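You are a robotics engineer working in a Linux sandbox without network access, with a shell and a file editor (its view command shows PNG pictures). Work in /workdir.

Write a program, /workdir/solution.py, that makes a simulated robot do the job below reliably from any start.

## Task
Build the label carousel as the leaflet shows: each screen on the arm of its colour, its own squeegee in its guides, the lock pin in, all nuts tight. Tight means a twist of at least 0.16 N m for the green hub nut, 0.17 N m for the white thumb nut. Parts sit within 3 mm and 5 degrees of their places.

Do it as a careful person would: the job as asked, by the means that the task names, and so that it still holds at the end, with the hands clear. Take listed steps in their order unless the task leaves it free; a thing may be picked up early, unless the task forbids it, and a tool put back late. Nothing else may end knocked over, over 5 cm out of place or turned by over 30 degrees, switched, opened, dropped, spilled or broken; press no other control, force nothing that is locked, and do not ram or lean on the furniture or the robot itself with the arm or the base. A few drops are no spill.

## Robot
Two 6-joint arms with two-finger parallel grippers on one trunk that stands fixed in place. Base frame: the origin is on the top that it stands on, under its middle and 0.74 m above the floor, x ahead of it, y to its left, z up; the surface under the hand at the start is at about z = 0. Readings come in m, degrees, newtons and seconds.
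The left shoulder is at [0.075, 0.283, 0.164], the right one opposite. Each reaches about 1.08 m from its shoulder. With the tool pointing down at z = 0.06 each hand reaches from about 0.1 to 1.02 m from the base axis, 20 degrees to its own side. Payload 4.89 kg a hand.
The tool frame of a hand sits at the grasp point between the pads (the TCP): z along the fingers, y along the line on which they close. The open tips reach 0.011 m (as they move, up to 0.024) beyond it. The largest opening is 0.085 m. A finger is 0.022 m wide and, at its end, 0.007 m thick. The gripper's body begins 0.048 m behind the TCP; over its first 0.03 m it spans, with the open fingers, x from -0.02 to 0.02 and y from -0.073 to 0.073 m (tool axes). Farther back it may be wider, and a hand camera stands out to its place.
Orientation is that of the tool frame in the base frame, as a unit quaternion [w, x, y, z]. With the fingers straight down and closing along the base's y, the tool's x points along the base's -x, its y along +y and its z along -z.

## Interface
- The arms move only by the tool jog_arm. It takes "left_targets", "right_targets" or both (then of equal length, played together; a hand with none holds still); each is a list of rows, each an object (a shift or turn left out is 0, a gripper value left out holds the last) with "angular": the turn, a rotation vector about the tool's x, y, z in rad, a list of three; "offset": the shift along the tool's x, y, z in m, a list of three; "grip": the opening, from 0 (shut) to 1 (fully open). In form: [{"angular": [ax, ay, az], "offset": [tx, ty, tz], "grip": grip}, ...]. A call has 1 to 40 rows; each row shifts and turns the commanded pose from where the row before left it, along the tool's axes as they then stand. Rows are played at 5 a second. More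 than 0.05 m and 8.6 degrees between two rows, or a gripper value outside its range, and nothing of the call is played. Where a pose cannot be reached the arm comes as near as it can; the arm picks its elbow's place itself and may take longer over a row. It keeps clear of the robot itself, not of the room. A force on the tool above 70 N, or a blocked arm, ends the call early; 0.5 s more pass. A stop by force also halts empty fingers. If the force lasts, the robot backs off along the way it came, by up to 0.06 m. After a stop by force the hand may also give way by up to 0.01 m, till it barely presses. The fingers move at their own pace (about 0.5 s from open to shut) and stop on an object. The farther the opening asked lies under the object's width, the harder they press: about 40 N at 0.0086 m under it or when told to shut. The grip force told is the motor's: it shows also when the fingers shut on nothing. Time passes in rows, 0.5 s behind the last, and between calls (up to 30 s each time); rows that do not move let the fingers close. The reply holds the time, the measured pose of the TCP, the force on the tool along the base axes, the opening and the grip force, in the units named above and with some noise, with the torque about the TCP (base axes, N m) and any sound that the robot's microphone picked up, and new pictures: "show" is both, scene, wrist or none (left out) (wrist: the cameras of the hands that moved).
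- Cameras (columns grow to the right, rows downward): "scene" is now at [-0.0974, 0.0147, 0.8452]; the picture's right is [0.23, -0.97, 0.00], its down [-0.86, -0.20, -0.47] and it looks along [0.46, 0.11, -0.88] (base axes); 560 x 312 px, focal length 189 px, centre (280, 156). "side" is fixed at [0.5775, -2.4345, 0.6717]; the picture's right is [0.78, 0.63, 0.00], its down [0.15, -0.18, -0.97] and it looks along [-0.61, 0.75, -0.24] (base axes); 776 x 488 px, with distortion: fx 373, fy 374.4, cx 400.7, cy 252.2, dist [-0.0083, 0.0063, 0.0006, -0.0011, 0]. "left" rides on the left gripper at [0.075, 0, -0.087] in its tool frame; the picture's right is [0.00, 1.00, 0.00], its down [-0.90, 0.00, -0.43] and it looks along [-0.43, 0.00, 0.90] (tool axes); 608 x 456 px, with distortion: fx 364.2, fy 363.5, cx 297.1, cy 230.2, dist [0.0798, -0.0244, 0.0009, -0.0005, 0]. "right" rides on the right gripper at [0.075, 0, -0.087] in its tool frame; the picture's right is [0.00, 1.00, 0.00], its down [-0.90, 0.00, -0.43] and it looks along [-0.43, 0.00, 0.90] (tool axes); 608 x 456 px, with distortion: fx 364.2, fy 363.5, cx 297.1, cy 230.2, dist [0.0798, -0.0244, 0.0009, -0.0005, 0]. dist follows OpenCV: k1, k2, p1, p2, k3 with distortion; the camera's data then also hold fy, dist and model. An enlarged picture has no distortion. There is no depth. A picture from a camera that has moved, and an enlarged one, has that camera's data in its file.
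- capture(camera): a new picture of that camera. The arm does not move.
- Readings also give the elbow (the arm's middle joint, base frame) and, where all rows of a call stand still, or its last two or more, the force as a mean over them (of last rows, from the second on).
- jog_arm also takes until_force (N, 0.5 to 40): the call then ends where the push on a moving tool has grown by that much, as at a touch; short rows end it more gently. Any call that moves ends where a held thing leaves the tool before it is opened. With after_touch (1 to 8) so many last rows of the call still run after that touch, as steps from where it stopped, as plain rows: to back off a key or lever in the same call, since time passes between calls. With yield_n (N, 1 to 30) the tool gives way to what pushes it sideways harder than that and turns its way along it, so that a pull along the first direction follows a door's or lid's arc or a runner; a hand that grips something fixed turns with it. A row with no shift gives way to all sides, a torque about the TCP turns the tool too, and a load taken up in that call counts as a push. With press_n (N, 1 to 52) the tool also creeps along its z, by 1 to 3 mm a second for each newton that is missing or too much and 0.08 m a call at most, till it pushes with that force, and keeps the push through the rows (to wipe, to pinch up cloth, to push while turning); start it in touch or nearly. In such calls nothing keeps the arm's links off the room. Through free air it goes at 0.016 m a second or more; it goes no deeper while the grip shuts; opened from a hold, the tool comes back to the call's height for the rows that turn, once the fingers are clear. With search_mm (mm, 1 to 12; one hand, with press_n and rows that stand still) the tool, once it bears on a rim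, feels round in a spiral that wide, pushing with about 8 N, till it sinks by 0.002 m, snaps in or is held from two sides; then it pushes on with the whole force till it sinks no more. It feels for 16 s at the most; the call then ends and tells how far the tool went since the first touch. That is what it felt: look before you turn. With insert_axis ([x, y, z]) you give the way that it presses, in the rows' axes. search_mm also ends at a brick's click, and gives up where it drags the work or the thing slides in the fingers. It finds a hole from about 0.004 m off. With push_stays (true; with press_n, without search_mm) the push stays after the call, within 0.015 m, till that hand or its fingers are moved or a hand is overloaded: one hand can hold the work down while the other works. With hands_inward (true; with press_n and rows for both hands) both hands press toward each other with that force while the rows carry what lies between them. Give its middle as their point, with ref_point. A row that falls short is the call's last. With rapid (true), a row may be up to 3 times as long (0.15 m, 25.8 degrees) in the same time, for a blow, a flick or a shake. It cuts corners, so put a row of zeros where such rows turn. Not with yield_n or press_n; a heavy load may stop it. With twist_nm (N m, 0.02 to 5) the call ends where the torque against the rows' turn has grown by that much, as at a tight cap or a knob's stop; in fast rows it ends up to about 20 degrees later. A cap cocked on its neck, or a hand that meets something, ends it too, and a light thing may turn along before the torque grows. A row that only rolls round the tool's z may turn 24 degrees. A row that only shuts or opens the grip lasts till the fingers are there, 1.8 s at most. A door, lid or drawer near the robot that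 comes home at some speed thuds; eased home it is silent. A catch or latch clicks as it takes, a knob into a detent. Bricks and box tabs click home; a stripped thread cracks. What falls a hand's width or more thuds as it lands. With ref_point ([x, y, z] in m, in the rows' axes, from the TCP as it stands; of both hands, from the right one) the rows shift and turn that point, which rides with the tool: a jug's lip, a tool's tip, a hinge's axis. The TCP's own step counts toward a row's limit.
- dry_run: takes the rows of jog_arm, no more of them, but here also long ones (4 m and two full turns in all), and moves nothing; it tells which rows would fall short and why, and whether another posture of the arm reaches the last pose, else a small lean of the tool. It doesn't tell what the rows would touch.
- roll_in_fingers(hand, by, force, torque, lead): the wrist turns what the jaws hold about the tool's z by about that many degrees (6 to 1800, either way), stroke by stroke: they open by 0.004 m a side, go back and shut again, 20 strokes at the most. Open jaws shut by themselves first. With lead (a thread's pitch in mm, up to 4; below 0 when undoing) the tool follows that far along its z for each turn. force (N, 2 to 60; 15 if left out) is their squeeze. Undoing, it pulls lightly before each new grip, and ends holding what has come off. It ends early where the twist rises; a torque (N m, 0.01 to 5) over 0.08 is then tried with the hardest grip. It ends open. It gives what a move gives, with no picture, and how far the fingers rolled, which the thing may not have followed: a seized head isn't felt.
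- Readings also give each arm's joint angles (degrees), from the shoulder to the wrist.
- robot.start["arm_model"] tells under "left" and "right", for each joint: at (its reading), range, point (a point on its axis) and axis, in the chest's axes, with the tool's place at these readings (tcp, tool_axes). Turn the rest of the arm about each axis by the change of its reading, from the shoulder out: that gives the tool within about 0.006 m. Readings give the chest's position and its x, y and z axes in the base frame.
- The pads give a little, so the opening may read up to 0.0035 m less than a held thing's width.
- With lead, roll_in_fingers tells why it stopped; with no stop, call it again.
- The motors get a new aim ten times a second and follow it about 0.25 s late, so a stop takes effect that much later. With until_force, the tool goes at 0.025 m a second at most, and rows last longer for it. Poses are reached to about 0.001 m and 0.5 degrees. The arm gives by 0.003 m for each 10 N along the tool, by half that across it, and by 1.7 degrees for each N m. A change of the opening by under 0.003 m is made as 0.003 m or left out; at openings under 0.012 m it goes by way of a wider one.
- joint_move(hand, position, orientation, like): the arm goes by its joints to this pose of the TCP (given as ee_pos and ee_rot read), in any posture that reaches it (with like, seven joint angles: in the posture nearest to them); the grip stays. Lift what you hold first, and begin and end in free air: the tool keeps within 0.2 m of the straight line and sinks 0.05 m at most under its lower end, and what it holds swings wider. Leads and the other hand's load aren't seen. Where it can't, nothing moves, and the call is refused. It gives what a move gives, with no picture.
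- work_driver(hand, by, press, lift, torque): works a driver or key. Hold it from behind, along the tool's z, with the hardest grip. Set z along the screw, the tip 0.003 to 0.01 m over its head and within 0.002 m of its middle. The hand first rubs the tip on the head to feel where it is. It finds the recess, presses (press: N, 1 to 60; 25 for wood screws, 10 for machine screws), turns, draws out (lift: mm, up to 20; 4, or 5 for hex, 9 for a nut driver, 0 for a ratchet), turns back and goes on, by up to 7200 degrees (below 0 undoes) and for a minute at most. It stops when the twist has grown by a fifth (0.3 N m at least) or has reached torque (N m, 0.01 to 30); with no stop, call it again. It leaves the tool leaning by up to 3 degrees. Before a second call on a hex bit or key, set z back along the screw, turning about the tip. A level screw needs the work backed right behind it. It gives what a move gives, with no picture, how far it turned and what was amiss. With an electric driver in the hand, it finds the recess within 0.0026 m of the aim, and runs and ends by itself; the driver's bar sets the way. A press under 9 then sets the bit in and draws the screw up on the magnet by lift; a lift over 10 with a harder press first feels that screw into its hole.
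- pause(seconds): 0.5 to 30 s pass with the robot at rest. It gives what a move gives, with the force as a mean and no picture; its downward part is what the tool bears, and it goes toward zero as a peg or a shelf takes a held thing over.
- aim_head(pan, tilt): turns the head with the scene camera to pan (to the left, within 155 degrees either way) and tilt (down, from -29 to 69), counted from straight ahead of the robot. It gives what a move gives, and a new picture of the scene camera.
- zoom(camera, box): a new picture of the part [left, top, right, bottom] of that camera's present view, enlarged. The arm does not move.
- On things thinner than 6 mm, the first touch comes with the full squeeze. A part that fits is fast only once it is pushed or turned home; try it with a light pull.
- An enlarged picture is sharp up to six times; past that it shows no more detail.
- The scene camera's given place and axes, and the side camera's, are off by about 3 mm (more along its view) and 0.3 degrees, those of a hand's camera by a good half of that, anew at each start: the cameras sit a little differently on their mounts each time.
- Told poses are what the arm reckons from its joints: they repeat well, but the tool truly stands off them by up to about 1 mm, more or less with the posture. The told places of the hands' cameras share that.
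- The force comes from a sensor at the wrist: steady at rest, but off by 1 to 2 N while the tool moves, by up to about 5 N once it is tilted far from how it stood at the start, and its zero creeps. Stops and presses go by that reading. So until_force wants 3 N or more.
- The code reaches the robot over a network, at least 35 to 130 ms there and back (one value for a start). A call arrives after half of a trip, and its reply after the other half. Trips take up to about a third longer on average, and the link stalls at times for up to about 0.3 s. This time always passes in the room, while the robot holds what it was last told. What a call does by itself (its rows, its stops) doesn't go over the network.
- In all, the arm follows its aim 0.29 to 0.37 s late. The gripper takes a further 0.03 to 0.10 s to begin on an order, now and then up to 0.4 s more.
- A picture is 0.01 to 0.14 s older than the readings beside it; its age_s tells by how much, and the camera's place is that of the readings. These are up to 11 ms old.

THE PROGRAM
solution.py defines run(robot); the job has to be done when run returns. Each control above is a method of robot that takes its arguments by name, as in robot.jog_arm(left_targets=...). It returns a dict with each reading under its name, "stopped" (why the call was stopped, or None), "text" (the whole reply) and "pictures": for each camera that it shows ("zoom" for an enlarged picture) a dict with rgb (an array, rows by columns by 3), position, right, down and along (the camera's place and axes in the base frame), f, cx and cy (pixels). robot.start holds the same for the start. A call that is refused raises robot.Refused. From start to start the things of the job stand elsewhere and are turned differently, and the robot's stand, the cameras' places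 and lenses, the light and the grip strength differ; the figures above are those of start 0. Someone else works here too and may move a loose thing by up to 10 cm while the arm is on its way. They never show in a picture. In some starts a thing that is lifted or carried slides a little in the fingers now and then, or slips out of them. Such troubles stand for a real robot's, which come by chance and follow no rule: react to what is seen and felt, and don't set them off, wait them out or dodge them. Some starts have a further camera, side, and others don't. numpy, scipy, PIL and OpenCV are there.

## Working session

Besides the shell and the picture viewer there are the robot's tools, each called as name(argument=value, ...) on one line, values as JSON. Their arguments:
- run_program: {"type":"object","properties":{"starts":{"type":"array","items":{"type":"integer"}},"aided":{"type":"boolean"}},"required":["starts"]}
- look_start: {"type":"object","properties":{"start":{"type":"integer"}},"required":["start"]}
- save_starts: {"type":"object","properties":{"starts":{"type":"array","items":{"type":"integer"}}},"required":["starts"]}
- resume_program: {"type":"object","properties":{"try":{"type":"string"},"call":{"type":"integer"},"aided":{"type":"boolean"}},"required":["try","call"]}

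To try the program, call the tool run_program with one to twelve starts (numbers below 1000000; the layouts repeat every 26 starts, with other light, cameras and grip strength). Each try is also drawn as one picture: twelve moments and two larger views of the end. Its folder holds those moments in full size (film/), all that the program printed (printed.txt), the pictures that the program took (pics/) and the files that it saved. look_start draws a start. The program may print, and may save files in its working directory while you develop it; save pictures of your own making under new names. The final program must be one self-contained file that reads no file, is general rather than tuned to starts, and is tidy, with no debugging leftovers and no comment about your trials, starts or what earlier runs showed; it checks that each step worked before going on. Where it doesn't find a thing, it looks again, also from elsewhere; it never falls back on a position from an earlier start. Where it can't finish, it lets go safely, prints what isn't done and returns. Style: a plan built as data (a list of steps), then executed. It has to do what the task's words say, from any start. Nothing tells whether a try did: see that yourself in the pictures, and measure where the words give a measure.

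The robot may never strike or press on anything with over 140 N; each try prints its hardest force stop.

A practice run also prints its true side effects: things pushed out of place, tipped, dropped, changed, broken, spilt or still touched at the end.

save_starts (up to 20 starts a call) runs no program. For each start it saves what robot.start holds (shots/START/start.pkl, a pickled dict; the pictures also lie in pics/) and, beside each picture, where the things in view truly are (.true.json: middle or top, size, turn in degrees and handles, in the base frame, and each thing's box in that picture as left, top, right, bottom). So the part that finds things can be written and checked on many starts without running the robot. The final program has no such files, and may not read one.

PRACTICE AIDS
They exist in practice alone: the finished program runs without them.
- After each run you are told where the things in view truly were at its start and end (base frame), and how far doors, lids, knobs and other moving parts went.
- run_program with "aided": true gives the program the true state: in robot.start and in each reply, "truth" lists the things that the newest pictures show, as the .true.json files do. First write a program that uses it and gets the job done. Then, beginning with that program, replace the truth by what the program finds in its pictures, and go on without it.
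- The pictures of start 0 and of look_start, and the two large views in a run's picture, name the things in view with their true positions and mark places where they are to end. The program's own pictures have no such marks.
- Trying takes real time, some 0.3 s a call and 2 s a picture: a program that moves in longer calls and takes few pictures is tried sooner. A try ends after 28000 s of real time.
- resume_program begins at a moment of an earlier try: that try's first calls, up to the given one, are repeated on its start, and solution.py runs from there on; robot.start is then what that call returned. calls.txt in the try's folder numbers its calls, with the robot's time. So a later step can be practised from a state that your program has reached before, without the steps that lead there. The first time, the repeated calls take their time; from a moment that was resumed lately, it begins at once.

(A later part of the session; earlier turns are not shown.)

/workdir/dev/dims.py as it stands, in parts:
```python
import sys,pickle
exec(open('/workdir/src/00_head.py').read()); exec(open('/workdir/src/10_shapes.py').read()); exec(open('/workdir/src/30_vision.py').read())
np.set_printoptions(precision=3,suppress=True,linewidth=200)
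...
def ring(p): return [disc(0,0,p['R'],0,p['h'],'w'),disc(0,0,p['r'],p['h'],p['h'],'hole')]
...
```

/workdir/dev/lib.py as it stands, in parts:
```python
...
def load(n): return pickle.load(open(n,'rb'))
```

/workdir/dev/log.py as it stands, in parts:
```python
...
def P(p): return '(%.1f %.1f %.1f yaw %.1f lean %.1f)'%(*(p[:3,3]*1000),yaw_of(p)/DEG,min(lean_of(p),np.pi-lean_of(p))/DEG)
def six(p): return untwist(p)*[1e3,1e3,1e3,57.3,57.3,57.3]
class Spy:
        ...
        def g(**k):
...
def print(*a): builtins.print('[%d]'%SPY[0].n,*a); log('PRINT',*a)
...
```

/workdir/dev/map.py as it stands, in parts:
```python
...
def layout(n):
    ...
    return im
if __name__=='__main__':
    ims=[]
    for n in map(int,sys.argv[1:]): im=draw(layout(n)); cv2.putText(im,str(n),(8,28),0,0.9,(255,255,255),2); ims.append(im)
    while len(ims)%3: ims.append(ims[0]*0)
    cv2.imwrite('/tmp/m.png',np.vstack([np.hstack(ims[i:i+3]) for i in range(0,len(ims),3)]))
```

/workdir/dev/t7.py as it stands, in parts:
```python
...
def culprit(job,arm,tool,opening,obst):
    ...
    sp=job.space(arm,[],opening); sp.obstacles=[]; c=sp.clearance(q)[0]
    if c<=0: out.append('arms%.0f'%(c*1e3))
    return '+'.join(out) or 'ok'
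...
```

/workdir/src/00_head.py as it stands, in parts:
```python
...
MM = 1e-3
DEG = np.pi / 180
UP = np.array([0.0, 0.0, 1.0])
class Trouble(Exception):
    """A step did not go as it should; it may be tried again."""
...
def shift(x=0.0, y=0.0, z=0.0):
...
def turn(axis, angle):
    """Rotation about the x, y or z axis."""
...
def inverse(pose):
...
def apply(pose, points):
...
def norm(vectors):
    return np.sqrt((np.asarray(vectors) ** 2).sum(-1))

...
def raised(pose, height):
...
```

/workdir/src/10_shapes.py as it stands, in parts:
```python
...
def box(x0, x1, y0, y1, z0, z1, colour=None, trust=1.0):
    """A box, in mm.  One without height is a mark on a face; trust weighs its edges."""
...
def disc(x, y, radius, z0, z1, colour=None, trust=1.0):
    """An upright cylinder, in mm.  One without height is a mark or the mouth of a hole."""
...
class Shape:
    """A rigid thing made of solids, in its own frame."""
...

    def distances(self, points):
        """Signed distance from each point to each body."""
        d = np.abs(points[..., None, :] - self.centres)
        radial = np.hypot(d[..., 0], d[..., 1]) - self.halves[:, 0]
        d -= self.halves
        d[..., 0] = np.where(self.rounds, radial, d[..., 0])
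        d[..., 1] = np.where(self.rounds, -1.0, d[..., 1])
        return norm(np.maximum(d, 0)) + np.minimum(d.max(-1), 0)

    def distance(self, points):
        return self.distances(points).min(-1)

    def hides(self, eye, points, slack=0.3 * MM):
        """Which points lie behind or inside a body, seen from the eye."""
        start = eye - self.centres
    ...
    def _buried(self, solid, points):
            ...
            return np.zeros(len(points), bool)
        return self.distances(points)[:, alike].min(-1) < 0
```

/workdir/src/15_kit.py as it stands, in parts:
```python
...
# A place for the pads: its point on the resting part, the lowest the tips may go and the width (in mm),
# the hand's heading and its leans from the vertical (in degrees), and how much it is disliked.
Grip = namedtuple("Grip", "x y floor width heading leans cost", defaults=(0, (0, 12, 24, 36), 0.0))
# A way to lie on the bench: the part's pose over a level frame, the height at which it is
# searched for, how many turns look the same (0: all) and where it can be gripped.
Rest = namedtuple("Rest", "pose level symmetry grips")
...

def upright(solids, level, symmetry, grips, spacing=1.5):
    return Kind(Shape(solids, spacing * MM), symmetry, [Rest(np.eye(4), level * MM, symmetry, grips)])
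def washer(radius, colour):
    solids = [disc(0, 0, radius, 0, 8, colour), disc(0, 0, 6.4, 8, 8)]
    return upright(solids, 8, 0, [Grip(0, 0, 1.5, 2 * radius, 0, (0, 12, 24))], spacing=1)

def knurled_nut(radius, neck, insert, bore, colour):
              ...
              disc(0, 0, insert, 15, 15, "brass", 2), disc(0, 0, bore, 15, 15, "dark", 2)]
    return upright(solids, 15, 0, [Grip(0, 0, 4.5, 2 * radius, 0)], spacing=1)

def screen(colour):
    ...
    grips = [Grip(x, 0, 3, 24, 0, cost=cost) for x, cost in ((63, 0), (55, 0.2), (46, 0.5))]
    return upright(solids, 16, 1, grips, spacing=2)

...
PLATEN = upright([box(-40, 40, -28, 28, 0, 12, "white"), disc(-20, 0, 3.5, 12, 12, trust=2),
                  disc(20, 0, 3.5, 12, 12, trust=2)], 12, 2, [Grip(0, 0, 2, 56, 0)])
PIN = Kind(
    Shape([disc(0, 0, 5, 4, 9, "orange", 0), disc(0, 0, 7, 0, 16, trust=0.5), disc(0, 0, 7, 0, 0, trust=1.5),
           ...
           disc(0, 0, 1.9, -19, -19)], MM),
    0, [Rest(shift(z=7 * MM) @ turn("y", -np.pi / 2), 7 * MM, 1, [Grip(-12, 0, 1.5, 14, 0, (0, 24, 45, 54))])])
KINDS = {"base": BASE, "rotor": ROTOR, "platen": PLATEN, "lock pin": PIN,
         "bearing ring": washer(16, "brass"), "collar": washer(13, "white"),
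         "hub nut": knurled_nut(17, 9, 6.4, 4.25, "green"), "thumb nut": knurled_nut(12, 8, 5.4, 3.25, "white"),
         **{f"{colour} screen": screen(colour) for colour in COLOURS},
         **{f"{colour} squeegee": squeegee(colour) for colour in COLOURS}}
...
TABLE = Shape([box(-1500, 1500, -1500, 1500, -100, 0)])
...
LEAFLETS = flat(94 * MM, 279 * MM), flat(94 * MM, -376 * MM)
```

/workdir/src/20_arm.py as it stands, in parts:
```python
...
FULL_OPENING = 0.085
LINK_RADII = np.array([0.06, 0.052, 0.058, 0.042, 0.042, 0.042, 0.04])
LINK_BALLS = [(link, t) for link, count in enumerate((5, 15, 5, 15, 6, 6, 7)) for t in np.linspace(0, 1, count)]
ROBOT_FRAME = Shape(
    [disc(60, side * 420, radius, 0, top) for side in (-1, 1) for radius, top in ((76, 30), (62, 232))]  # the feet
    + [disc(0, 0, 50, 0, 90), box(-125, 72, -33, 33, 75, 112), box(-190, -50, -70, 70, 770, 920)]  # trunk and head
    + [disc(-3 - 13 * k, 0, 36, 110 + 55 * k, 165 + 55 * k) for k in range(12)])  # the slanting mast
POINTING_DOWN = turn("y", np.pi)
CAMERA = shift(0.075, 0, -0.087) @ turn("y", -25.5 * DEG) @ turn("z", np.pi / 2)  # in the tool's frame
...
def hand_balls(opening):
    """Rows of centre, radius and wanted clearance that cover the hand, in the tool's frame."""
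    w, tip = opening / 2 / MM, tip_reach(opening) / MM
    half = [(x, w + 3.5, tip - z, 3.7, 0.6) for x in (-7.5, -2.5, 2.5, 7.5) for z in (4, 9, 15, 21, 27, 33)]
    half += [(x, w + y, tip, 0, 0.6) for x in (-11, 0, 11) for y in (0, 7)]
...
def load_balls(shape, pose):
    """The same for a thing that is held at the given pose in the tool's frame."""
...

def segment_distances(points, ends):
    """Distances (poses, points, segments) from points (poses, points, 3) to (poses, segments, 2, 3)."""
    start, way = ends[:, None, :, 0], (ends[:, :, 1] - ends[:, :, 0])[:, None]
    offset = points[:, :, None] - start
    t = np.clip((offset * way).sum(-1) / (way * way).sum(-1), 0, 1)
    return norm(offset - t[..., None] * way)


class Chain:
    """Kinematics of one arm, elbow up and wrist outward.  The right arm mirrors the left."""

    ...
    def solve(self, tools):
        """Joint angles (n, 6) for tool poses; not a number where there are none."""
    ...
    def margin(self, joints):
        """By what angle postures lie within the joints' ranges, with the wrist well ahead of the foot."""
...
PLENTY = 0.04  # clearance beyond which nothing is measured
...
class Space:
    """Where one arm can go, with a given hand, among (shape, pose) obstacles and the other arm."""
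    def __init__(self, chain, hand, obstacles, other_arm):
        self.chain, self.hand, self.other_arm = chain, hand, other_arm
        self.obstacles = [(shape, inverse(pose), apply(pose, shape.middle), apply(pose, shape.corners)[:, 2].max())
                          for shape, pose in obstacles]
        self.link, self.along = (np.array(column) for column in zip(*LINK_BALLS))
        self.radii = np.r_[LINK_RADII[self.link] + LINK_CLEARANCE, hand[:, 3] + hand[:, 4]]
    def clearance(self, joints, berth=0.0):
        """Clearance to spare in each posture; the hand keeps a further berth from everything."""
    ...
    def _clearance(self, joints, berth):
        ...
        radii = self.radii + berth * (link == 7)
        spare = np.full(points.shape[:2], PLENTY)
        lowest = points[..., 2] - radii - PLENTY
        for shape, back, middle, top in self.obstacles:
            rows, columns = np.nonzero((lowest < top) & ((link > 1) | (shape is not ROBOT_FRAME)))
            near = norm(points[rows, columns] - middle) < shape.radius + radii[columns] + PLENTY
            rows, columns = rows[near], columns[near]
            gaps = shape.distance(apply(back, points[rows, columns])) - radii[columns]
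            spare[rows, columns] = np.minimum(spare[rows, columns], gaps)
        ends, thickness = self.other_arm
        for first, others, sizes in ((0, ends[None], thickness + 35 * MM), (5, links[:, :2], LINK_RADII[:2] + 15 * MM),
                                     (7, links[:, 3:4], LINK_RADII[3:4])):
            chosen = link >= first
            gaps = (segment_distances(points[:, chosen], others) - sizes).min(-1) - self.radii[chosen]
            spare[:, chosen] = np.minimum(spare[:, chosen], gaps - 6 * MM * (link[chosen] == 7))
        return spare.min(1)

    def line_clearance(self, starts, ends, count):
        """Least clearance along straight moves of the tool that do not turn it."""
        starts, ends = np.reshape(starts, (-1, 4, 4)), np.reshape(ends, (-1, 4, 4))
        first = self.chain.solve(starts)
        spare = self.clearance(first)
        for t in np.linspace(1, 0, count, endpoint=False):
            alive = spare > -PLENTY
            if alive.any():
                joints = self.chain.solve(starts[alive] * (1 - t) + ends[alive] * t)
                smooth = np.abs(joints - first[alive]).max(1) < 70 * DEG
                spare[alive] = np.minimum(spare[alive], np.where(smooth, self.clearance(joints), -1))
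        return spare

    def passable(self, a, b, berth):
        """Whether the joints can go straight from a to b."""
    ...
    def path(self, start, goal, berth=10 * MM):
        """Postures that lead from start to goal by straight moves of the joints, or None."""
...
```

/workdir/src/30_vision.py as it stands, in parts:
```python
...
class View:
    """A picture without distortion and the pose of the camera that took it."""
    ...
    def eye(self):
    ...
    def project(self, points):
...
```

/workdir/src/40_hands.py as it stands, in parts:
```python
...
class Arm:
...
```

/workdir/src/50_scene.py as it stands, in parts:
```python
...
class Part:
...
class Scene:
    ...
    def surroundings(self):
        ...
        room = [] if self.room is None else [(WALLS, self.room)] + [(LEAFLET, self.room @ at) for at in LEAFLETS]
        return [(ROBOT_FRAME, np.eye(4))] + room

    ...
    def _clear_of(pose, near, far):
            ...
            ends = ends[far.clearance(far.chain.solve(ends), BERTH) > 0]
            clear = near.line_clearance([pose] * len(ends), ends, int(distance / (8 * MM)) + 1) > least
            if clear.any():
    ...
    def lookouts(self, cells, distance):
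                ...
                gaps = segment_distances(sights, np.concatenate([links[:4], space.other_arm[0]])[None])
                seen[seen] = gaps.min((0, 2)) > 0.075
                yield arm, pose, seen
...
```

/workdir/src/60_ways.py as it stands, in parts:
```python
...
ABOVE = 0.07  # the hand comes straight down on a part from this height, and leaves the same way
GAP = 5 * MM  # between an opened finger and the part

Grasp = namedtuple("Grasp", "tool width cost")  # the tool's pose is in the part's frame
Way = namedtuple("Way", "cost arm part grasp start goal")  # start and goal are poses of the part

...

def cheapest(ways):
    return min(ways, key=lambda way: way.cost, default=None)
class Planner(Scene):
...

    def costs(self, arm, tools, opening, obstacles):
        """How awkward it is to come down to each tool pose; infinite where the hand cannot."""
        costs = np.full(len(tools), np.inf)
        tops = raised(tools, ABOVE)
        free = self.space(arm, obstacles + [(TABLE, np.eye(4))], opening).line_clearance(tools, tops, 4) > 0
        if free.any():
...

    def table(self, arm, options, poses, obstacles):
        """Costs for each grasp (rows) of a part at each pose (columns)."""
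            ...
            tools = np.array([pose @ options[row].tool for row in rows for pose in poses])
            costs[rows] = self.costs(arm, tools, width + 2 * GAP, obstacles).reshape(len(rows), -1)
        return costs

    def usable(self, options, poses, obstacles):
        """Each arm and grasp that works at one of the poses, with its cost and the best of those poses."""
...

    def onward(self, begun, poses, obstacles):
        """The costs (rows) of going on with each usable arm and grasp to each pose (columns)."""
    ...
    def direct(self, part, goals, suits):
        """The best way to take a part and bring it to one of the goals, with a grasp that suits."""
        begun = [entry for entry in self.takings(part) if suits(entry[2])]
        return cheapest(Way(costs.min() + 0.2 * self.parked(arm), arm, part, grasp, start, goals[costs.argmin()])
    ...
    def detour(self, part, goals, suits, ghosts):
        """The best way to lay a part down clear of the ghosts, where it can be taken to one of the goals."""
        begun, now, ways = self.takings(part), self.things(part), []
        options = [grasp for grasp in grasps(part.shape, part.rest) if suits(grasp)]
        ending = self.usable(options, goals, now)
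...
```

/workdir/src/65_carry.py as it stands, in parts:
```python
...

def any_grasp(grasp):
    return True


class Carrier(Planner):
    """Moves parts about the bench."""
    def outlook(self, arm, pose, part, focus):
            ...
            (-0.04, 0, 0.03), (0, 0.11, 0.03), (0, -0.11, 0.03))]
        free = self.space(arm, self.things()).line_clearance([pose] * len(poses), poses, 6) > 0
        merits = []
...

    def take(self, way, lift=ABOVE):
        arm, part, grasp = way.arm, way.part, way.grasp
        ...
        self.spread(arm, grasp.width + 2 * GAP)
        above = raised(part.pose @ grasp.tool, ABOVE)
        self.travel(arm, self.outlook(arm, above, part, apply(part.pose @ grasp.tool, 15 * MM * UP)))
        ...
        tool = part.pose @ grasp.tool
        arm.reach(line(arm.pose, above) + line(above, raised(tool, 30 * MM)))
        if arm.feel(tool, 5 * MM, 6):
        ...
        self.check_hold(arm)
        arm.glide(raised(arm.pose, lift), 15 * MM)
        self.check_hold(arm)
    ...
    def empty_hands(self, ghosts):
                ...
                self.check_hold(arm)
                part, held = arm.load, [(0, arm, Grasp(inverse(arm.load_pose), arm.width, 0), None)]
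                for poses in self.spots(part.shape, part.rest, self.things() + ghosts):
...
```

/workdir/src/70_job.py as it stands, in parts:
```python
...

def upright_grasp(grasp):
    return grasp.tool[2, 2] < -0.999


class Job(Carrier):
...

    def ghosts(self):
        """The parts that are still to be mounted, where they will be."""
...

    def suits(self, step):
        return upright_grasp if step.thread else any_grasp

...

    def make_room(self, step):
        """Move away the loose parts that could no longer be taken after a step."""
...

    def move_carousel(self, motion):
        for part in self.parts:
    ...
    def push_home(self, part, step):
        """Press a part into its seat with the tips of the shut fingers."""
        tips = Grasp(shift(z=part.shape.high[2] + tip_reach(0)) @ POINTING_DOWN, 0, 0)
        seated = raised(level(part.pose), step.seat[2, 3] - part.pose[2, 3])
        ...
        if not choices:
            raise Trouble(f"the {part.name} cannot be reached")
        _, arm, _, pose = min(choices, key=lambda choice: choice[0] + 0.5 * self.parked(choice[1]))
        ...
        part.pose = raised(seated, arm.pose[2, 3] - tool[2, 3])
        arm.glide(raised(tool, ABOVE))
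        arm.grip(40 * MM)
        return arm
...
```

```bash
cd /workdir; cat > dev/ed.py <<'E'
def sub(p,old,new):
    p='/workdir/'+p; s=open(p).read(); assert s.count(old)==1,(p,old[:70],s.count(old)); open(p,'w').write(s.replace(old,new))
def between(p,a,b,new):
    p='/workdir/'+p; s=open(p).read(); assert s.count(a)==1,(p,a,s.count(a)); i=s.index(a); j=len(s) if b is None else s.index(b,i); open(p,'w').write(s[:i]+new+s[j:])
E
python - <<'E'
exec(open('/workdir/dev/ed.py').read())
between('src/20_arm.py','ROBOT_FRAME = ','POINTING_DOWN','''ROBOT_FRAME = Shape(
    [disc(60, side * 420, radius, 0, top) for side in (-1, 1) for radius, top in ((77, 40), (68, 232))]  # the feet
    + [disc(0, 0, 52, 0, 90), box(-120, 76, -29, 29, 78, 108), box(-190, -50, -70, 70, 770, 920)]  # trunk and head
    + [disc(-13 * k, 0, 28, 108 + 55 * k, 165 + 55 * k) for k in range(12)])  # the slanting mast
''')
sub('src/20_arm.py','LINK_RADII[:2] + 15 * MM','LINK_RADII[:2] + 17 * MM')
sub('src/20_arm.py','''    """Rows of centre, radius and wanted clearance that cover the hand, in the tool's frame."""
''','''    """Rows of centre, radius and wanted clearance that cover the hand, in the tool's frame."""
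    opening = min(opening, FULL_OPENING)
''')
k='src/15_kit.py'
sub(k,'''# the hand's heading and its leans from the vertical (in degrees), and how much it is disliked.
Grip = namedtuple("Grip", "x y floor width heading leans cost", defaults=(0, (0, 12, 24, 36), 0.0))
''','''# the hand's heading and its leans from the vertical (in degrees), and how much it is disliked.
Grip = namedtuple("Grip", "x y floor width heading leans cost", defaults=(0, (0, 12, 24, 36), 0.0))
SPARE = 1.0  # a grip that is disliked this much serves only to get a part out of an awkward place
''')
sub(k,'''def upright(solids''','''def spare(x, y, floor, width, heading=0):
    return Grip(x, y, floor, width, heading, (0, 15, 30, 43, 55), SPARE)


def upright(solids''')
sub(k,'''    return upright(solids, 8, 0, [Grip(0, 0, 1.5, 2 * radius, 0, (0, 12, 24))], spacing=1)''',
'''    grips = [Grip(0, 0, 1.5, 2 * radius, 0, (0, 12, 24)), spare(0, 0, 1.5, 2 * radius)]
    return upright(solids, 8, 0, grips, spacing=1)''')
sub(k,'[Grip(0, 0, 4.5, 2 * radius, 0)]','[Grip(0, 0, 4.5, 2 * radius), spare(0, 0, 2, 2 * radius)]')
sub(k,'''    return upright(solids, 16, 1, grips, spacing=2)''','''    return upright(solids, 16, 1, grips + [spare(x, 0, 3, 24) for x in (42, 62)], spacing=2)''')
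sub(k,'''                  disc(20, 0, 3.5, 12, 12, trust=2)], 12, 2, [Grip(0, 0, 2, 56, 0)])''','''                  disc(20, 0, 3.5, 12, 12, trust=2)],
                 12, 2, [Grip(0, 0, 2, 56), spare(0, 0, 2, 80, 90), *(spare(x, 0, 2, 56) for x in (-26, 0, 26))])''')
sub(k,'''    0, [Rest(shift(z=7 * MM) @ turn("y", -np.pi / 2), 7 * MM, 1, [Grip(-12, 0, 1.5, 14, 0, (0, 24, 45, 54))])])''',
'''    0, [Rest(shift(z=7 * MM) @ turn("y", -np.pi / 2), 7 * MM, 1,
             [Grip(-12, 0, 1.5, 14, 0, (0, 24, 45, 54)), *(spare(x, 0, 1.5, 14) for x in (-19, -9, 1)),
              *(spare(1, y, 1.5, 36, 90) for y in (-6, 0, 6))])])''')
w='src/60_ways.py'
sub(w,'GAP = 5 * MM','GAP = 4 * MM')
sub(w,'''Grasp = namedtuple("Grasp", "tool width cost")  # the tool's pose is in the part's frame
''','''# The tool's pose in the part's frame, the width, the dislike, and whether the hand comes along its fingers.
Grasp = namedtuple("Grasp", "tool width cost slant", defaults=(0.0, False))
''')
sub(w,'''def cheapest(ways):''','''def backed(tool, distance, slant):
    """The tool drawn back from a pose: straight up or, at a slant, along its fingers."""
    return tool @ shift(z=-distance) if slant else raised(tool, distance)


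def cheapest(ways):''')
sub(w,'''    def costs(self, arm, tools, opening, obstacles):''','''    def costs(self, arm, tools, opening, obstacles, slant):''')
sub(w,'tops = raised(tools, ABOVE)','tops = backed(tools, ABOVE, slant)')
sub(w,'def table(self, arm, options, poses, obstacles):','def table(self, arm, options, poses, obstacles, slant=False):')
sub(w,'self.costs(arm, tools, width + 2 * GAP, obstacles).reshape','self.costs(arm, tools, width + 2 * GAP, obstacles, slant).reshape')
between(w,'    def usable(self','    def onward','''    def usable(self, options, poses, obstacles, slant=False):
        """Each arm and grasp that works at one of the poses, with its cost and the best of those poses."""
        return [(costs.min() + grasp.cost, arm, grasp._replace(slant=slant), poses[costs.argmin()])
                for arm in self.arms for grasp, costs in zip(options, self.table(arm, options, poses, obstacles, slant))
                if np.isfinite(costs.min())]

    def takings(self, part, obstacles):
        """The ways to take a part from where it lies among obstacles; the plainest kind that there is."""
        options, poses = list(grasps(part.shape, part.rest)), alike(part.pose, part.rest)
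        lifted = load_balls(part.shape, part.pose)[:, :3] + np.arange(0.02, ABOVE + 0.01, 0.01)[:, None, None] * UP
        rises = distances(obstacles, lifted).min() > MM
        usual = [grasp for grasp in options if grasp.cost < SPARE]
        leaning = [grasp for grasp in options if (part.pose @ grasp.tool)[2, 2] > -0.9]
        return (rises and (self.usable(usual, poses, obstacles) or self.usable(options, poses, obstacles))
                or self.usable(leaning, poses, obstacles, slant=True))

''')
sub(w,'begun = [entry for entry in self.takings(part) if suits(entry[2])]','begun = [entry for entry in self.takings(part, self.things(part)) if suits(entry[2])]')
sub(w,'''        begun, now, ways = self.takings(part), self.things(part), []
''','''        now, ways = self.things(part), []
        begun = sorted(self.takings(part, now), key=lambda entry: entry[0])[:12]
''')
c='src/65_carry.py'
sub(c,'''def any_grasp(grasp):
    return True


''','')
sub(c,'''    def take(self, way, lift=ABOVE):''','''    def take(self, way):''')
sub(c,'above = raised(part.pose @ grasp.tool, ABOVE)','above = backed(part.pose @ grasp.tool, ABOVE, grasp.slant)')
sub(c,'line(above, raised(tool, 30 * MM)))','line(above, backed(tool, 30 * MM, grasp.slant)))')
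sub(c,'''            arm.glide(raised(tool, ABOVE))
''','''            arm.glide(above)
''')
sub(c,'arm.glide(raised(arm.pose, lift), 15 * MM)','arm.glide(backed(arm.pose, ABOVE, grasp.slant), 15 * MM)')
sub(c,'Grasp(inverse(arm.load_pose), arm.width, 0)','Grasp(inverse(arm.load_pose), arm.width)')
j='src/70_job.py'
sub(j,'''def upright_grasp(grasp):
    return grasp.tool[2, 2] < -0.999
''','''def usual_grasp(grasp):
    return grasp.cost < SPARE


def upright_grasp(grasp):
    return usual_grasp(grasp) and grasp.tool[2, 2] < -0.999
''')
sub(j,'else any_grasp','else usual_grasp')
sub(j,'POINTING_DOWN, 0, 0)','POINTING_DOWN, 0)')
between(j,'    def make_room','    def move_carousel','''    def loose(self):
        return [part for part in self.parts if not part.step]

    def move_away(self, part, shunned=()):
        """Lay a loose part down where it is in nobody's way and can be taken for its own step."""
        step = next(step for step in self.remaining() if step.part == part.name)
        self.set_aside(part, self.goals(step), self.suits(step), self.ghosts() + list(shunned))

    def uncover(self, part):
        """Where a loose part cannot be taken for its neighbours, move one of those away."""
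        near = [other for other in self.loose() if other is not part and self.takings(other, self.things(other))
                ] if not self.takings(part, self.things(part)) else []
        for other in sorted(near, key=lambda other: distances([(other.shape, other.pose)], part.middle))[:4]:
            if self.takings(part, self.things(part, other)):
                return self.move_away(other)

    def make_room(self, step):
        """Move away the loose parts that could no longer be taken after a step."""
        ghost = [(KINDS[step.part].shape, self.target(step))]
        for part in self.loose():
            if part.name != step.part and distances(ghost, part.middle) < 0.2:
                staying = self.things(*self.loose())
                if not self.takings(part, staying + ghost) and self.takings(part, staying):
                    self.uncover(part)
                    self.move_away(part)

    def fetch(self, step):
        """Take a step's part with a grasp that will also do for mounting it; tell the way."""
        self.search()
        self.make_room(step)
        goals, suits = self.goals(step), self.suits(step)
        for _ in range(2):
            parts = [part for part in self.loose() if part.name == step.part]
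            way = cheapest(filter(None, (self.direct(part, goals, suits) for part in parts)))
            if way:
                self.note("way", way)
                self.take(way)
                return way
            part = max(parts, key=lambda part: bool(self.takings(part, self.things(part))))
            self.uncover(part)
            self.move_away(part)
        raise Trouble(f"the {step.part} cannot be brought to its place")

''')
between(j,'    def ghosts(self)','    def suits','''    def remaining(self):
        return [step for step in self.plan if not any(step is part.step for part in self.parts)]

    def ghosts(self):
        """The parts that are still to be mounted, where they will be."""
        if not any(part.name == "base" and part.step for part in self.parts):
            return []
        return [(KINDS[step.part].shape, self.target(step)) for step in self.remaining()]

''')
E
cat > dev/t6.py <<'E'
# offline dry planning over saved survey states (layout numbers): simulates the whole plan without a robot
exec(open('/workdir/dev/map.py').read().split("if __name__=='__main__':\n    ims")[0])
def short(n): return ''.join(x[:3] for x in n.split()).replace('thunut','tn').replace('squ','Q').replace('scr','S')
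def dry(job,first=2):
    out=[]
    def fake_aside(part,goals,suits,ghosts):
        w=job.detour(part,goals,suits,ghosts)
        if w is None: raise Trouble(part.name+' cannot be reached')
        out.append('<%s %s%.1f%s>'%(short(part.name),w.arm.side[0],w.cost,'/' if w.grasp.slant else '')); part.pose=w.goal
    job.set_aside=fake_aside; job.take=lambda w:None; job.search=lambda:None
    if hasattr(job,'drag'):
        def fake_drag(goal): out.append('DRAG'+str(six(inverse(job.part('base').pose)@goal).round()[[0,1,5]])); job.part('base').pose=goal
        job.drag=fake_drag
        try: job.site(PLAN[1])
        except Trouble as t: out.append('FAIL site %s'%t); return out
    for step in PLAN[first:]:
        if not any(p.name==step.part for p in job.loose()): continue
        try: w=job.fetch(step)
        except Trouble as t: out.append('FAIL %s: %s'%(step.part,t)); break
        if w.cost>1.2: out.append('%s:%s%.1f'%(short(step.part),w.arm.side[0],w.cost))
        w.part.pose=job.target(step); w.part.step=step
        for a in job.arms: a.joints=PARKING[a.side]+(0.3 if a is w.arm else 0)
    return out
def culprit(job,arm,tool,opening,obst):
    q=arm.chain.solve(tool)
    if not np.isfinite(q).all(): return 'noIK'
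    if arm.chain.margin(q)[0]<0: return 'range'
    out=[]
    for sh,po in job.surroundings()+obst+[(TABLE,np.eye(4))]:
        sp=job.space(arm,[],opening); sp.obstacles=Space(arm.chain,sp.hand,[(sh,po)],sp.other_arm).obstacles; sp.other_arm=(sp.other_arm[0]+5,sp.other_arm[1])
        c=sp._clearance(q,0)[0]; sp.obstacles=[]
        if c<=0 and c<sp._clearance(q,0)[0]: out.append('%s%.0f'%(([short(k) for k in KINDS if KINDS[k].shape is sh]+[k[:4] for k in ('WALLS','LEAFLET','ROBOT_FRAME','TABLE') if globals()[k] is sh]+['fix'])[0],c*1e3))
    sp=job.space(arm,[],opening); sp.obstacles=[]; c=sp._clearance(q,0)[0]
    if c<=0: out.append('arms%.0f'%(c*1e3))
    return '+'.join(out) or 'ok'
def why(job,part,poses=None):
    for arm in job.arms:
        r=Counter(culprit(job,arm,p@g.tool,g.width+2*GAP,job.things(part))+'/'+culprit(job,arm,raised(p@g.tool,ABOVE),g.width+2*GAP,job.things(part)) for g in grasps(part.shape,part.rest) for p in (poses or alike(part.pose,part.rest))[::3 if not part.rest.symmetry else 1])
        print('  ',arm.side,dict(sorted(r.items(),key=lambda kv:len(kv[0]))[:24]))
if __name__=='__main__':
  for n in map(int,sys.argv[1:]):
    job=layout(n); t=time.time()
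    print(n,' '.join(dry(job)),'%.0fs'%(time.time()-t),flush=True)
E
python - <<'E'
import pickle,numpy as np
s=pickle.load(open('/workdir/dev/states/10.pkl','rb'))
for n,p,r,k in s['parts']:
    if n=='thumb nut' and p[0,3]<0: p[:2,3]=0.048,0.2
pickle.dump(s,open('/workdir/dev/states/10.pkl','wb'))
E
cat > dev/all6.sh <<'E'
#!/bin/bash
# dry-plan layouts on two cores
cd /workdir; L=${@:-$(seq 0 25)}; echo $L | tr ' ' '\n' | OMP_NUM_THREADS=1 OPENBLAS_NUM_THREADS=1 xargs -P2 -n1 python dev/t6.py 2>&1 | sort -n
E
chmod +x dev/all6.sh; timeout 570 dev/all6.sh 2 5 9 10 11 14 15 17 18 19
```

```text
(no output)
```

```bash
cd /workdir; pkill -f t6.py; cat > dev/all6.sh <<'E'
#!/bin/bash
# dry-plan layouts on two cores -> /tmp/all6.txt
cd /workdir; L=${@:-$(seq 0 25)}; echo $L | tr ' ' '\n' | OMP_NUM_THREADS=1 OPENBLAS_NUM_THREADS=1 xargs -P2 -n1 timeout 400 python dev/t6.py > /tmp/all6.txt 2>&1; sort -n /tmp/all6.txt
E
OMP_NUM_THREADS=1 timeout 400 python -m cProfile -s tottime dev/t6.py 14 2>&1 | head -22 | cut -c1-200; uptime
```

```text
14 <locpin r2.6> locpin:r1.6 <redS r1.5> <blaQ r1.1/> 96s
         3936641 function calls (3919172 primitive calls) in 96.955 seconds

   Ordered by: internal time

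   ncalls  tottime  percall  cumtime  percall filename:lineno(function)
   284749   38.367    0.000   38.367    0.000 {method 'reduce' of 'numpy.ufunc' objects}
    61420   23.986    0.000   53.260    0.001 10_shapes.py:75(distances)
     1980   12.063    0.006   90.610    0.046 20_arm.py:151(_clearance)
     5940    7.189    0.001   14.064    0.002 20_arm.py:51(segment_distances)
   112318    4.959    0.000   18.365    0.000 00_head.py:85(norm)
    44795    1.871    0.000    1.871    0.000 {method 'nonzero' of 'numpy.ndarray' objects}
    77799    1.400    0.000    1.420    0.000 00_head.py:68(apply)
    61420    0.974    0.000   56.576    0.001 10_shapes.py:84(distance)
     2438    0.313    0.000    1.316    0.001 20_arm.py:76(forward)
     6555    0.257    0.000    0.257    0.000 _methods.py:98(_clip)
    44638    0.252    0.000    0.252    0.000 {built-in method numpy.array}
     9390    0.247    0.000    0.791    0.000 numeric.py:1556(cross)
     1662    0.240    0.000    0.902    0.001 20_arm.py:98(solve)
    27033    0.211    0.000    0.308    0.000 00_head.py:61(inverse)
     4778    0.207    0.000    0.272    0.000 _index_tricks_impl.py:344(__getitem__)
    13076    0.195    0.000    0.217    0.000 shape_base.py:380(stack)
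 06:34:49 up  8:30,  0 users,  load average: 0.96, 1.32, 1.34
```

```bash
cd /workdir; python - <<'E'
exec(open('/workdir/dev/ed.py').read())
sub('src/00_head.py','return np.sqrt((np.asarray(vectors) ** 2).sum(-1))','return np.sqrt(np.einsum("...i,...i", vectors, vectors))')
between('src/10_shapes.py','    def distances(self','    def hides','''    def distances(self, points):
        """Signed distance of each body (first axis) from each point."""
        column = (-1,) + (1,) * (np.ndim(points) - 1)
        x, y, z = (np.abs(points[..., i] - self.centres[:, i].reshape(column)) for i in range(3))
        x[self.rounds] = np.sqrt(x[self.rounds] ** 2 + y[self.rounds] ** 2)
        y[self.rounds] = -1.0
        x, y, z = (offset - half.reshape(column) for offset, half in zip((x, y, z), self.halves.T))
        outside = np.sqrt(np.maximum(x, 0) ** 2 + np.maximum(y, 0) ** 2 + np.maximum(z, 0) ** 2)
        return outside + np.minimum(np.maximum(np.maximum(x, y), z), 0)

    def distance(self, points):
        return self.distances(points).min(0)

''')
sub('src/10_shapes.py','return self.distances(points)[:, alike].min(-1) < 0','return self.distances(points)[alike].min(0) < 0')
a='src/20_arm.py'
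between(a,'ROBOT_FRAME = ','POINTING_DOWN','''ROBOT_FRAME = [
    *(Shape([disc(60, side * 420, 77, 0, 40), disc(60, side * 420, 68, 0, 232)]) for side in (-1, 1)),  # the feet
    Shape([disc(0, 0, 52, 0, 90), box(-120, 76, -29, 29, 78, 108)]),  # the trunk
    Shape([disc(-13 * k, 0, 28, 108 + 55 * k, 165 + 55 * k) for k in range(12)]  # the slanting mast with the head
          + [box(-190, -50, -70, 70, 770, 920)])]
''')
between(a,'def segment_distances','class Chain','''def segment_distances(points, ends):
    """Distances (poses, segments, points) from points (poses, points, 3) to segments (poses, segments, 2, 3)."""
    start, way = ends[:, :, 0], ends[:, :, 1] - ends[:, :, 0]
    columns, length = points.transpose(0, 2, 1), norm(way)[..., None]
    along = (way @ columns - (way * start).sum(-1)[..., None]) / length
    squared = norm(points)[:, None] ** 2 - 2 * start @ columns + norm(start)[..., None] ** 2
    return np.sqrt(np.abs(squared - along ** 2 + (along - np.clip(along, 0, length)) ** 2))


''')
sub(a,'''        self.obstacles = [(shape, inverse(pose), apply(pose, shape.middle), apply(pose, shape.corners)[:, 2].max())
                          for shape, pose in obstacles]
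''','''        self.obstacles = [(shape, inverse(pose), apply(pose, shape.corners)) for shape, pose in obstacles]
''')
between(a,'        spare = np.full(points.shape[:2], PLENTY)','    def passable','''        spare = np.full(points.shape[:2], PLENTY)
        centres = np.ascontiguousarray(np.moveaxis(points, 2, 0))
        low, high = centres - radii - PLENTY, centres + radii + PLENTY
        for shape, back, corners in self.obstacles:
            near = (link > 1) | (shape not in ROBOT_FRAME)
            for axis in range(3):
                near = near & (low[axis] < corners[:, axis].max()) & (high[axis] > corners[:, axis].min())
            if near.any():
                gaps = shape.distance(apply(back, points[near])) - np.broadcast_to(radii, near.shape)[near]
                spare[near] = np.minimum(spare[near], gaps)
        ends, thickness = self.other_arm
        for first, others, sizes in ((0, ends[None], thickness + 35 * MM), (5, links[:, :2], LINK_RADII[:2] + 17 * MM),
                                     (7, links[:, 3:4], LINK_RADII[3:4])):
            chosen = link >= first
            gaps = (segment_distances(points[:, chosen], others) - sizes[:, None]).min(1) - self.radii[chosen]
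            spare[:, chosen] = np.minimum(spare[:, chosen], gaps - 6 * MM * (link[chosen] == 7))
        return spare.min(1)

    def clear_lines(self, starts, ends, count, least=0.0):
        """Which straight moves of the tool keep more than the least clearance at so many points."""
        starts, ends = np.broadcast_arrays(np.reshape(starts, (-1, 4, 4)), np.reshape(ends, (-1, 4, 4)))
        first = self.chain.solve(starts)
        clear = self.clearance(first) > least
        for t in np.linspace(1, 0, count, endpoint=False):
            if clear.any():
                joints = self.chain.solve(starts[clear] * (1 - t) + ends[clear] * t)
                clear[clear] = (np.abs(joints - first[clear]).max(1) < 70 * DEG) & (self.clearance(joints) > least)
        return clear

''')
s='src/50_scene.py'
sub(s,'return [(ROBOT_FRAME, np.eye(4))] + room','return [(shape, np.eye(4)) for shape in ROBOT_FRAME] + room')
sub(s,'near.line_clearance([pose] * len(ends), ends, int(distance / (8 * MM)) + 1) > least','near.clear_lines(pose, ends, int(distance / (8 * MM)) + 1, least)')
sub(s,'gaps.min((0, 2)) > 0.075','gaps.min((0, 1)) > 0.075')
sub('src/60_ways.py','.line_clearance(tools, tops, 4) > 0','.clear_lines(tools, tops, 4)')
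sub('src/65_carry.py','.line_clearance([pose] * len(poses), poses, 6) > 0','.clear_lines(pose, poses, 6)')
sub('dev/t6.py',"('WALLS','LEAFLET','ROBOT_FRAME','TABLE') if globals()[k] is sh]","('WALLS','LEAFLET','TABLE') if globals()[k] is sh]+['ROBO']*(sh in ROBOT_FRAME)")
E
OMP_NUM_THREADS=1 timeout 400 python -m cProfile -s tottime dev/t6.py 14 2>&1 | head -16 | cut -c1-200
```

```text
14 <locpin r2.6> locpin:r1.6 <redS r1.5> <blaQ r1.1/> 17s
         4179464 function calls (4161997 primitive calls) in 18.841 seconds

   Ordered by: internal time

   ncalls  tottime  percall  cumtime  percall filename:lineno(function)
     1743    4.439    0.003   12.827    0.007 20_arm.py:152(_clearance)
     5229    2.348    0.000    3.175    0.001 20_arm.py:52(segment_distances)
    31297    1.881    0.000    3.572    0.000 10_shapes.py:75(distances)
   125188    0.969    0.000    1.030    0.000 10_shapes.py:78(<genexpr>)
   356312    0.933    0.000    0.933    0.000 {method 'reduce' of 'numpy.ufunc' objects}
    41378    0.741    0.000    0.757    0.000 00_head.py:68(apply)
   125188    0.594    0.000    0.647    0.000 10_shapes.py:81(<genexpr>)
     1524    0.303    0.000   13.387    0.009 20_arm.py:142(clearance)
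     5844    0.288    0.000    0.288    0.000 _methods.py:98(_clip)
    17377    0.270    0.000    0.270    0.000 {built-in method numpy._core._multiarray_umath.c_einsum}
```

```bash
cd /workdir
timeout 575 dev/all6.sh; cat /tmp/all6.txt | wc -l
```

```text
0 <locpin l2.9> locpin:r1.6 blaQ:r1.4 14s
1 locpin:r2.0 <blaS r0.2> <tn l1.0/> <tn r0.1> <tn r0.3> blaQ:r1.6 25s
2 <locpin l2.7> locpin:r1.8 blaS:l1.5 yelQ:r1.7 blaQ:l1.3 13s
3 <locpin r1.6> locpin:r1.6 <tn l3.6/> blaQ:r1.4 16s
4 locpin:r2.2 <tn l1.1/> blaQ:r1.4 14s
5 <pla r2.0> <locpin r1.7> locpin:r1.8 <blaS l0.1> <tn r0.6> blaQ:r1.4 26s
6 locpin:r1.8 FAIL thumb nut: thumb nut cannot be reached 13s
7 locpin:l2.6 redS:l1.9 tn:l1.6 <tn r0.7> yelQ:l1.2 12s
8 locpin:r2.2 <hubnut r0.1> <tn l0.9> <tn r0.1> yelQ:r1.3 bluQ:l1.3 14s
9 locpin:r2.0 18s
10 locpin:l2.7 <blaS r0.6> <tn r0.2> <tn r0.2> yelQ:r1.3 bluQ:r1.3 blaQ:l1.3 20s
11 locpin:l3.0 <blaS r0.2> FAIL red screen: red screen cannot be reached 16s
12 <locpin l2.6> locpin:r1.6 <tn r3.2/> blaQ:r1.4 19s
13 locpin:r1.6 bluS:r1.5 <tn r0.0> FAIL thumb nut: thumb nut cannot be reached 12s
14 <locpin r2.6> locpin:r1.6 <redS r1.5> <blaQ r1.1/> 17s
15 <pla l3.0> <locpin l2.2> locpin:l1.7 <hubnut l0.5> <tn r1.0> yelQ:l1.2 18s
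16 locpin:l2.0 8s
17 <pla r2.1> <locpin l3.6> locpin:r1.8 redS:l1.3 yelQ:r1.7 blaQ:l1.3 14s
18 FAIL bearing ring: bearing ring cannot be reached 4s
19 <pla l2.4> <locpin r2.8> locpin:r1.8 <hubnut r0.1> blaS:l1.6 <tn r0.9> <tn l4.1/> <tn r0.5> <tn r0.2> 24s
20 <locpin l2.6> locpin:l1.8 <tn r1.7> <tn r0.2> yelQ:l1.3 15s
21 locpin:l2.9 blaS:l1.3 yelQ:r1.7 blaQ:l1.3 9s
22 <locpin l2.6> locpin:r1.6 <blaS r0.2> redS:r1.3 <tn r0.5> blaQ:l1.5 16s
23 locpin:r2.3 <tn r1.0> blaQ:r1.4 12s
24 <pla r1.4> locpin:l1.9 <tn r0.6> 16s
25 <locpin l4.0> locpin:r2.0 <bluS l2.1> blaS:l1.4 <tn r1.1> 17s
26
```

```bash
cd /workdir; sed -i 's/np.arange(0.02, ABOVE + 0.01, 0.01)/np.arange(0.03, ABOVE + 0.01, 0.01)/' src/60_ways.py; cat > /tmp/a.py <<'E'
exec(open('/workdir/dev/t6.py').read().split("if __name__=='__main__':\n  for n")[0])
job=layout(11); p=job.part('red screen'); print(P(p.pose),apply(p.pose,[0.055,0,0])*1e3); job.parts=[p]; why(job,p)
job=layout(18); p=job.part('bearing ring'); print(P(p.pose),P(job.room)); why(job,p)
E
python /tmp/a.py | cut -c1-900; ls runs/010_start18/pics | head -40 | tr '\n' ' '; grep "ring" runs/010_start18/log.txt | cut -c1-120
```

```text
(87.1 629.9 -0.1 yaw -35.1 lean 0.0) [132.06 598.3   -0.14]
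   right {'noIK/noIK': 70}
   left {'ok/ok': 1, 'range/ok': 7, 'range/range': 21, 'range/arms-6': 2, 'range/arms-7': 1, 'range/arms-4': 1, 'range/arms-2': 2, 'range/arms-0': 1, 'range/arms-8': 1, 'range/arms-1': 1, 'range/arms-11': 1, 'range/arms-10': 2, 'range/arms-33': 4, 'range/arms-13': 1, 'range/arms-31': 3, 'range/arms-15': 1, 'range/arms-32': 1, 'range/arms-28': 1, 'WALL-43/WALL-43': 1, 'arms-39/arms-18': 1, 'WALL-48/WALL-48': 1, 'WALL-19/WALL-19': 1, 'WALL-36/WALL-36': 1, 'arms-37/arms-23': 1}
(654.0 349.4 -0.1 yaw 0.0 lean 0.0) (499.7 280.5 0.0 yaw -0.1 lean 0.0)
   right {'noIK/noIK': 82, 'range/noIK': 4, 'range/range': 5, 'LEAF-33/range': 2, 'LEAF-27/range': 1, 'LEAF-30/LEAF-25': 2, 'LEAF-32/LEAF-25': 2, 'LEAF-27+bluQ-0/LEAF-11': 1, 'LEAF-19+LEAF-22/LEAF-15': 1, 'LEAF-14+LEAF-22/LEAF-15': 1, 'LEAF-27+bluQ-13/LEAF-12': 1, 'LEAF-14+LEAF-28/LEAF-16': 2, 'LEAF-25+fix-14+bluQ-26/LEAF-12': 1, 'LEAF-16+LEAF-50/LEAF-16+LEAF-17': 2, 'LEAF-15+LEAF-67/LEAF-15+LEAF-39': 1, 'LEAF-31+redQ-11+blaQ-9+bluQ-3/LEAF-25': 1, 'LEAF-31+redQ-11+blaQ-9+bluQ-3+TABL-15/LEAF-25': 1, 'LEAF-15+LEAF-67+hubnut-5+TABL-15/LEAF-15+LEAF-39': 1, 'LEAF-25+LEAF-1+fix-35+fix-12+fix-26+bluQ-25+TABL-15/LEAF-11+bluQ-5': 1}
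   left {'range/range': 14, 'LEAF-33/LEAF-27': 1, 'LEAF-19/LEAF-15': 1, 'LEAF-42/LEAF-40': 2, 'LEAF-75/LEAF-66': 1, 'LEAF-60/LEAF-43': 2, 'LEAF-54/LEAF-27': 2, 'LEAF-38/LEAF-28': 1, 'LEAF-29/LEAF-10': 1, 'LEAF-28/LEAF-14': 2, 'LEAF-52/LEAF-40': 2, 'LEAF-81/LEAF-55': 1, 'LEAF-46/LEAF-39': 2, 'LEAF-54/LEAF-33': 2, 'LEAF-40/LEAF-26': 2, 'LEAF-41/LEAF-21': 2, 'LEAF-36/LEAF-25': 4, 'LEAF-56/LEAF-39': 4, 'LEAF-63/LEAF-40': 2, 'LEAF-49/LEAF-29': 1, 'LEAF-55/LEAF-30': 1, 'LEAF-47/LEAF-22': 1, 'LEAF-20/LEAF-14': 1, 'LEAF-70/LEAF-44': 1}
000_left.json 000_left.png 000_right.json 000_right.png 000_scene.json 000_scene.png 000_side.json 000_side.png 002_zoom.json 002_zoom.png 006_zoom.json 006_zoom.png 009_zoom.json 009_zoom.png 011_zoom.json 011_zoom.png 014_zoom.json 014_zoom.png 018_zoom.json 018_zoom.png 023_zoom.json 023_zoom.png 025_zoom.json 025_zoom.png 028_zoom.json 028_zoom.png 030_zoom.json 030_zoom.png 033_zoom.json 033_zoom.png 036_zoom.json 036_zoom.png 037_zoom.json 037_zoom.png 039_zoom.json 039_zoom.png 040_zoom.json 040_zoom.png 041_zoom.json 041_zoom.png grep: runs/010_start18/log.txt: No such file or directory
```

```bash
cd /workdir; ls runs/010_start18 | tr '\n' ' ' | cut -c1-600; cat > /tmp/a.py <<'E'
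exec(open('/workdir/dev/t6.py').read().split("if __name__=='__main__':\n  for n")[0])
from PIL import Image
job=layout(18); ring=job.part('bearing ring'); ims=[]
for f in sorted(glob.glob('/workdir/runs/010_start18/pics/*_zoom.json')):
    p=json.load(open(f)); p['rgb']=np.array(Image.open(f[:-5]+'.png').convert('RGB')); v=View(p)
    if v.sees(ring.middle[None],border=15)[0]:
        im=np.ascontiguousarray(v.rgb[...,::-1]); L=job.room@LEAFLETS[0]
        for a,b in (((0,-210,0),(152,-210,265)),((0,-210,0),(0,210,0)),((152,-210,265),(192,-210,0))):
            q=v.project(apply(L,np.array([a,b])*MM))[0].astype(int); cv2.line(im,tuple(q[0].tolist()),tuple(q[1].tolist()),(255,0,255),1)
        cv2.putText(im,os.path.basename(f),(5,20),0,0.7,(255,255,255),2); ims.append(cv2.resize(im,(608,456)))
print(len(ims)); ims=(ims+[ims[0]*0]*6)[:6]
cv2.imwrite('/tmp/m.png',np.vstack([np.hstack(ims[:3]),np.hstack(ims[3:])]))
E
python /tmp/a.py
```

```text
calls.txt film film.png o028_platen.jpg o029_blue_screen.jpg o030_yellow_screen.jpg o031_red_screen.jpg o032_black_screen.jpg o033_collar.jpg o034_rotor.jpg o035_base.jpg o036_thumb_nut.jpg o037_lock_pin.jpg o038_collar.jpg o039_bearing_ring.jpg o042_collar.jpg o043_bearing_ring.jpg o044_hub_nut.jpg o045_thumb_nut.jpg o046_thumb_nut.jpg o047_thumb_nut.jpg o048_thumb_nut.jpg o051_lock_pin.jpg o056_lock_pin.jpg pics printed.txt solution.py state_0.pkl v002.pkl v005.pkl v007.pkl v009.pkl v011.pkl v014.pkl v017.pkl v019.pkl v021.pkl v023.pkl v025.pkl v027.pkl v028.pkl v029.pkl v030.pkl v031.pkl v0
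3
```

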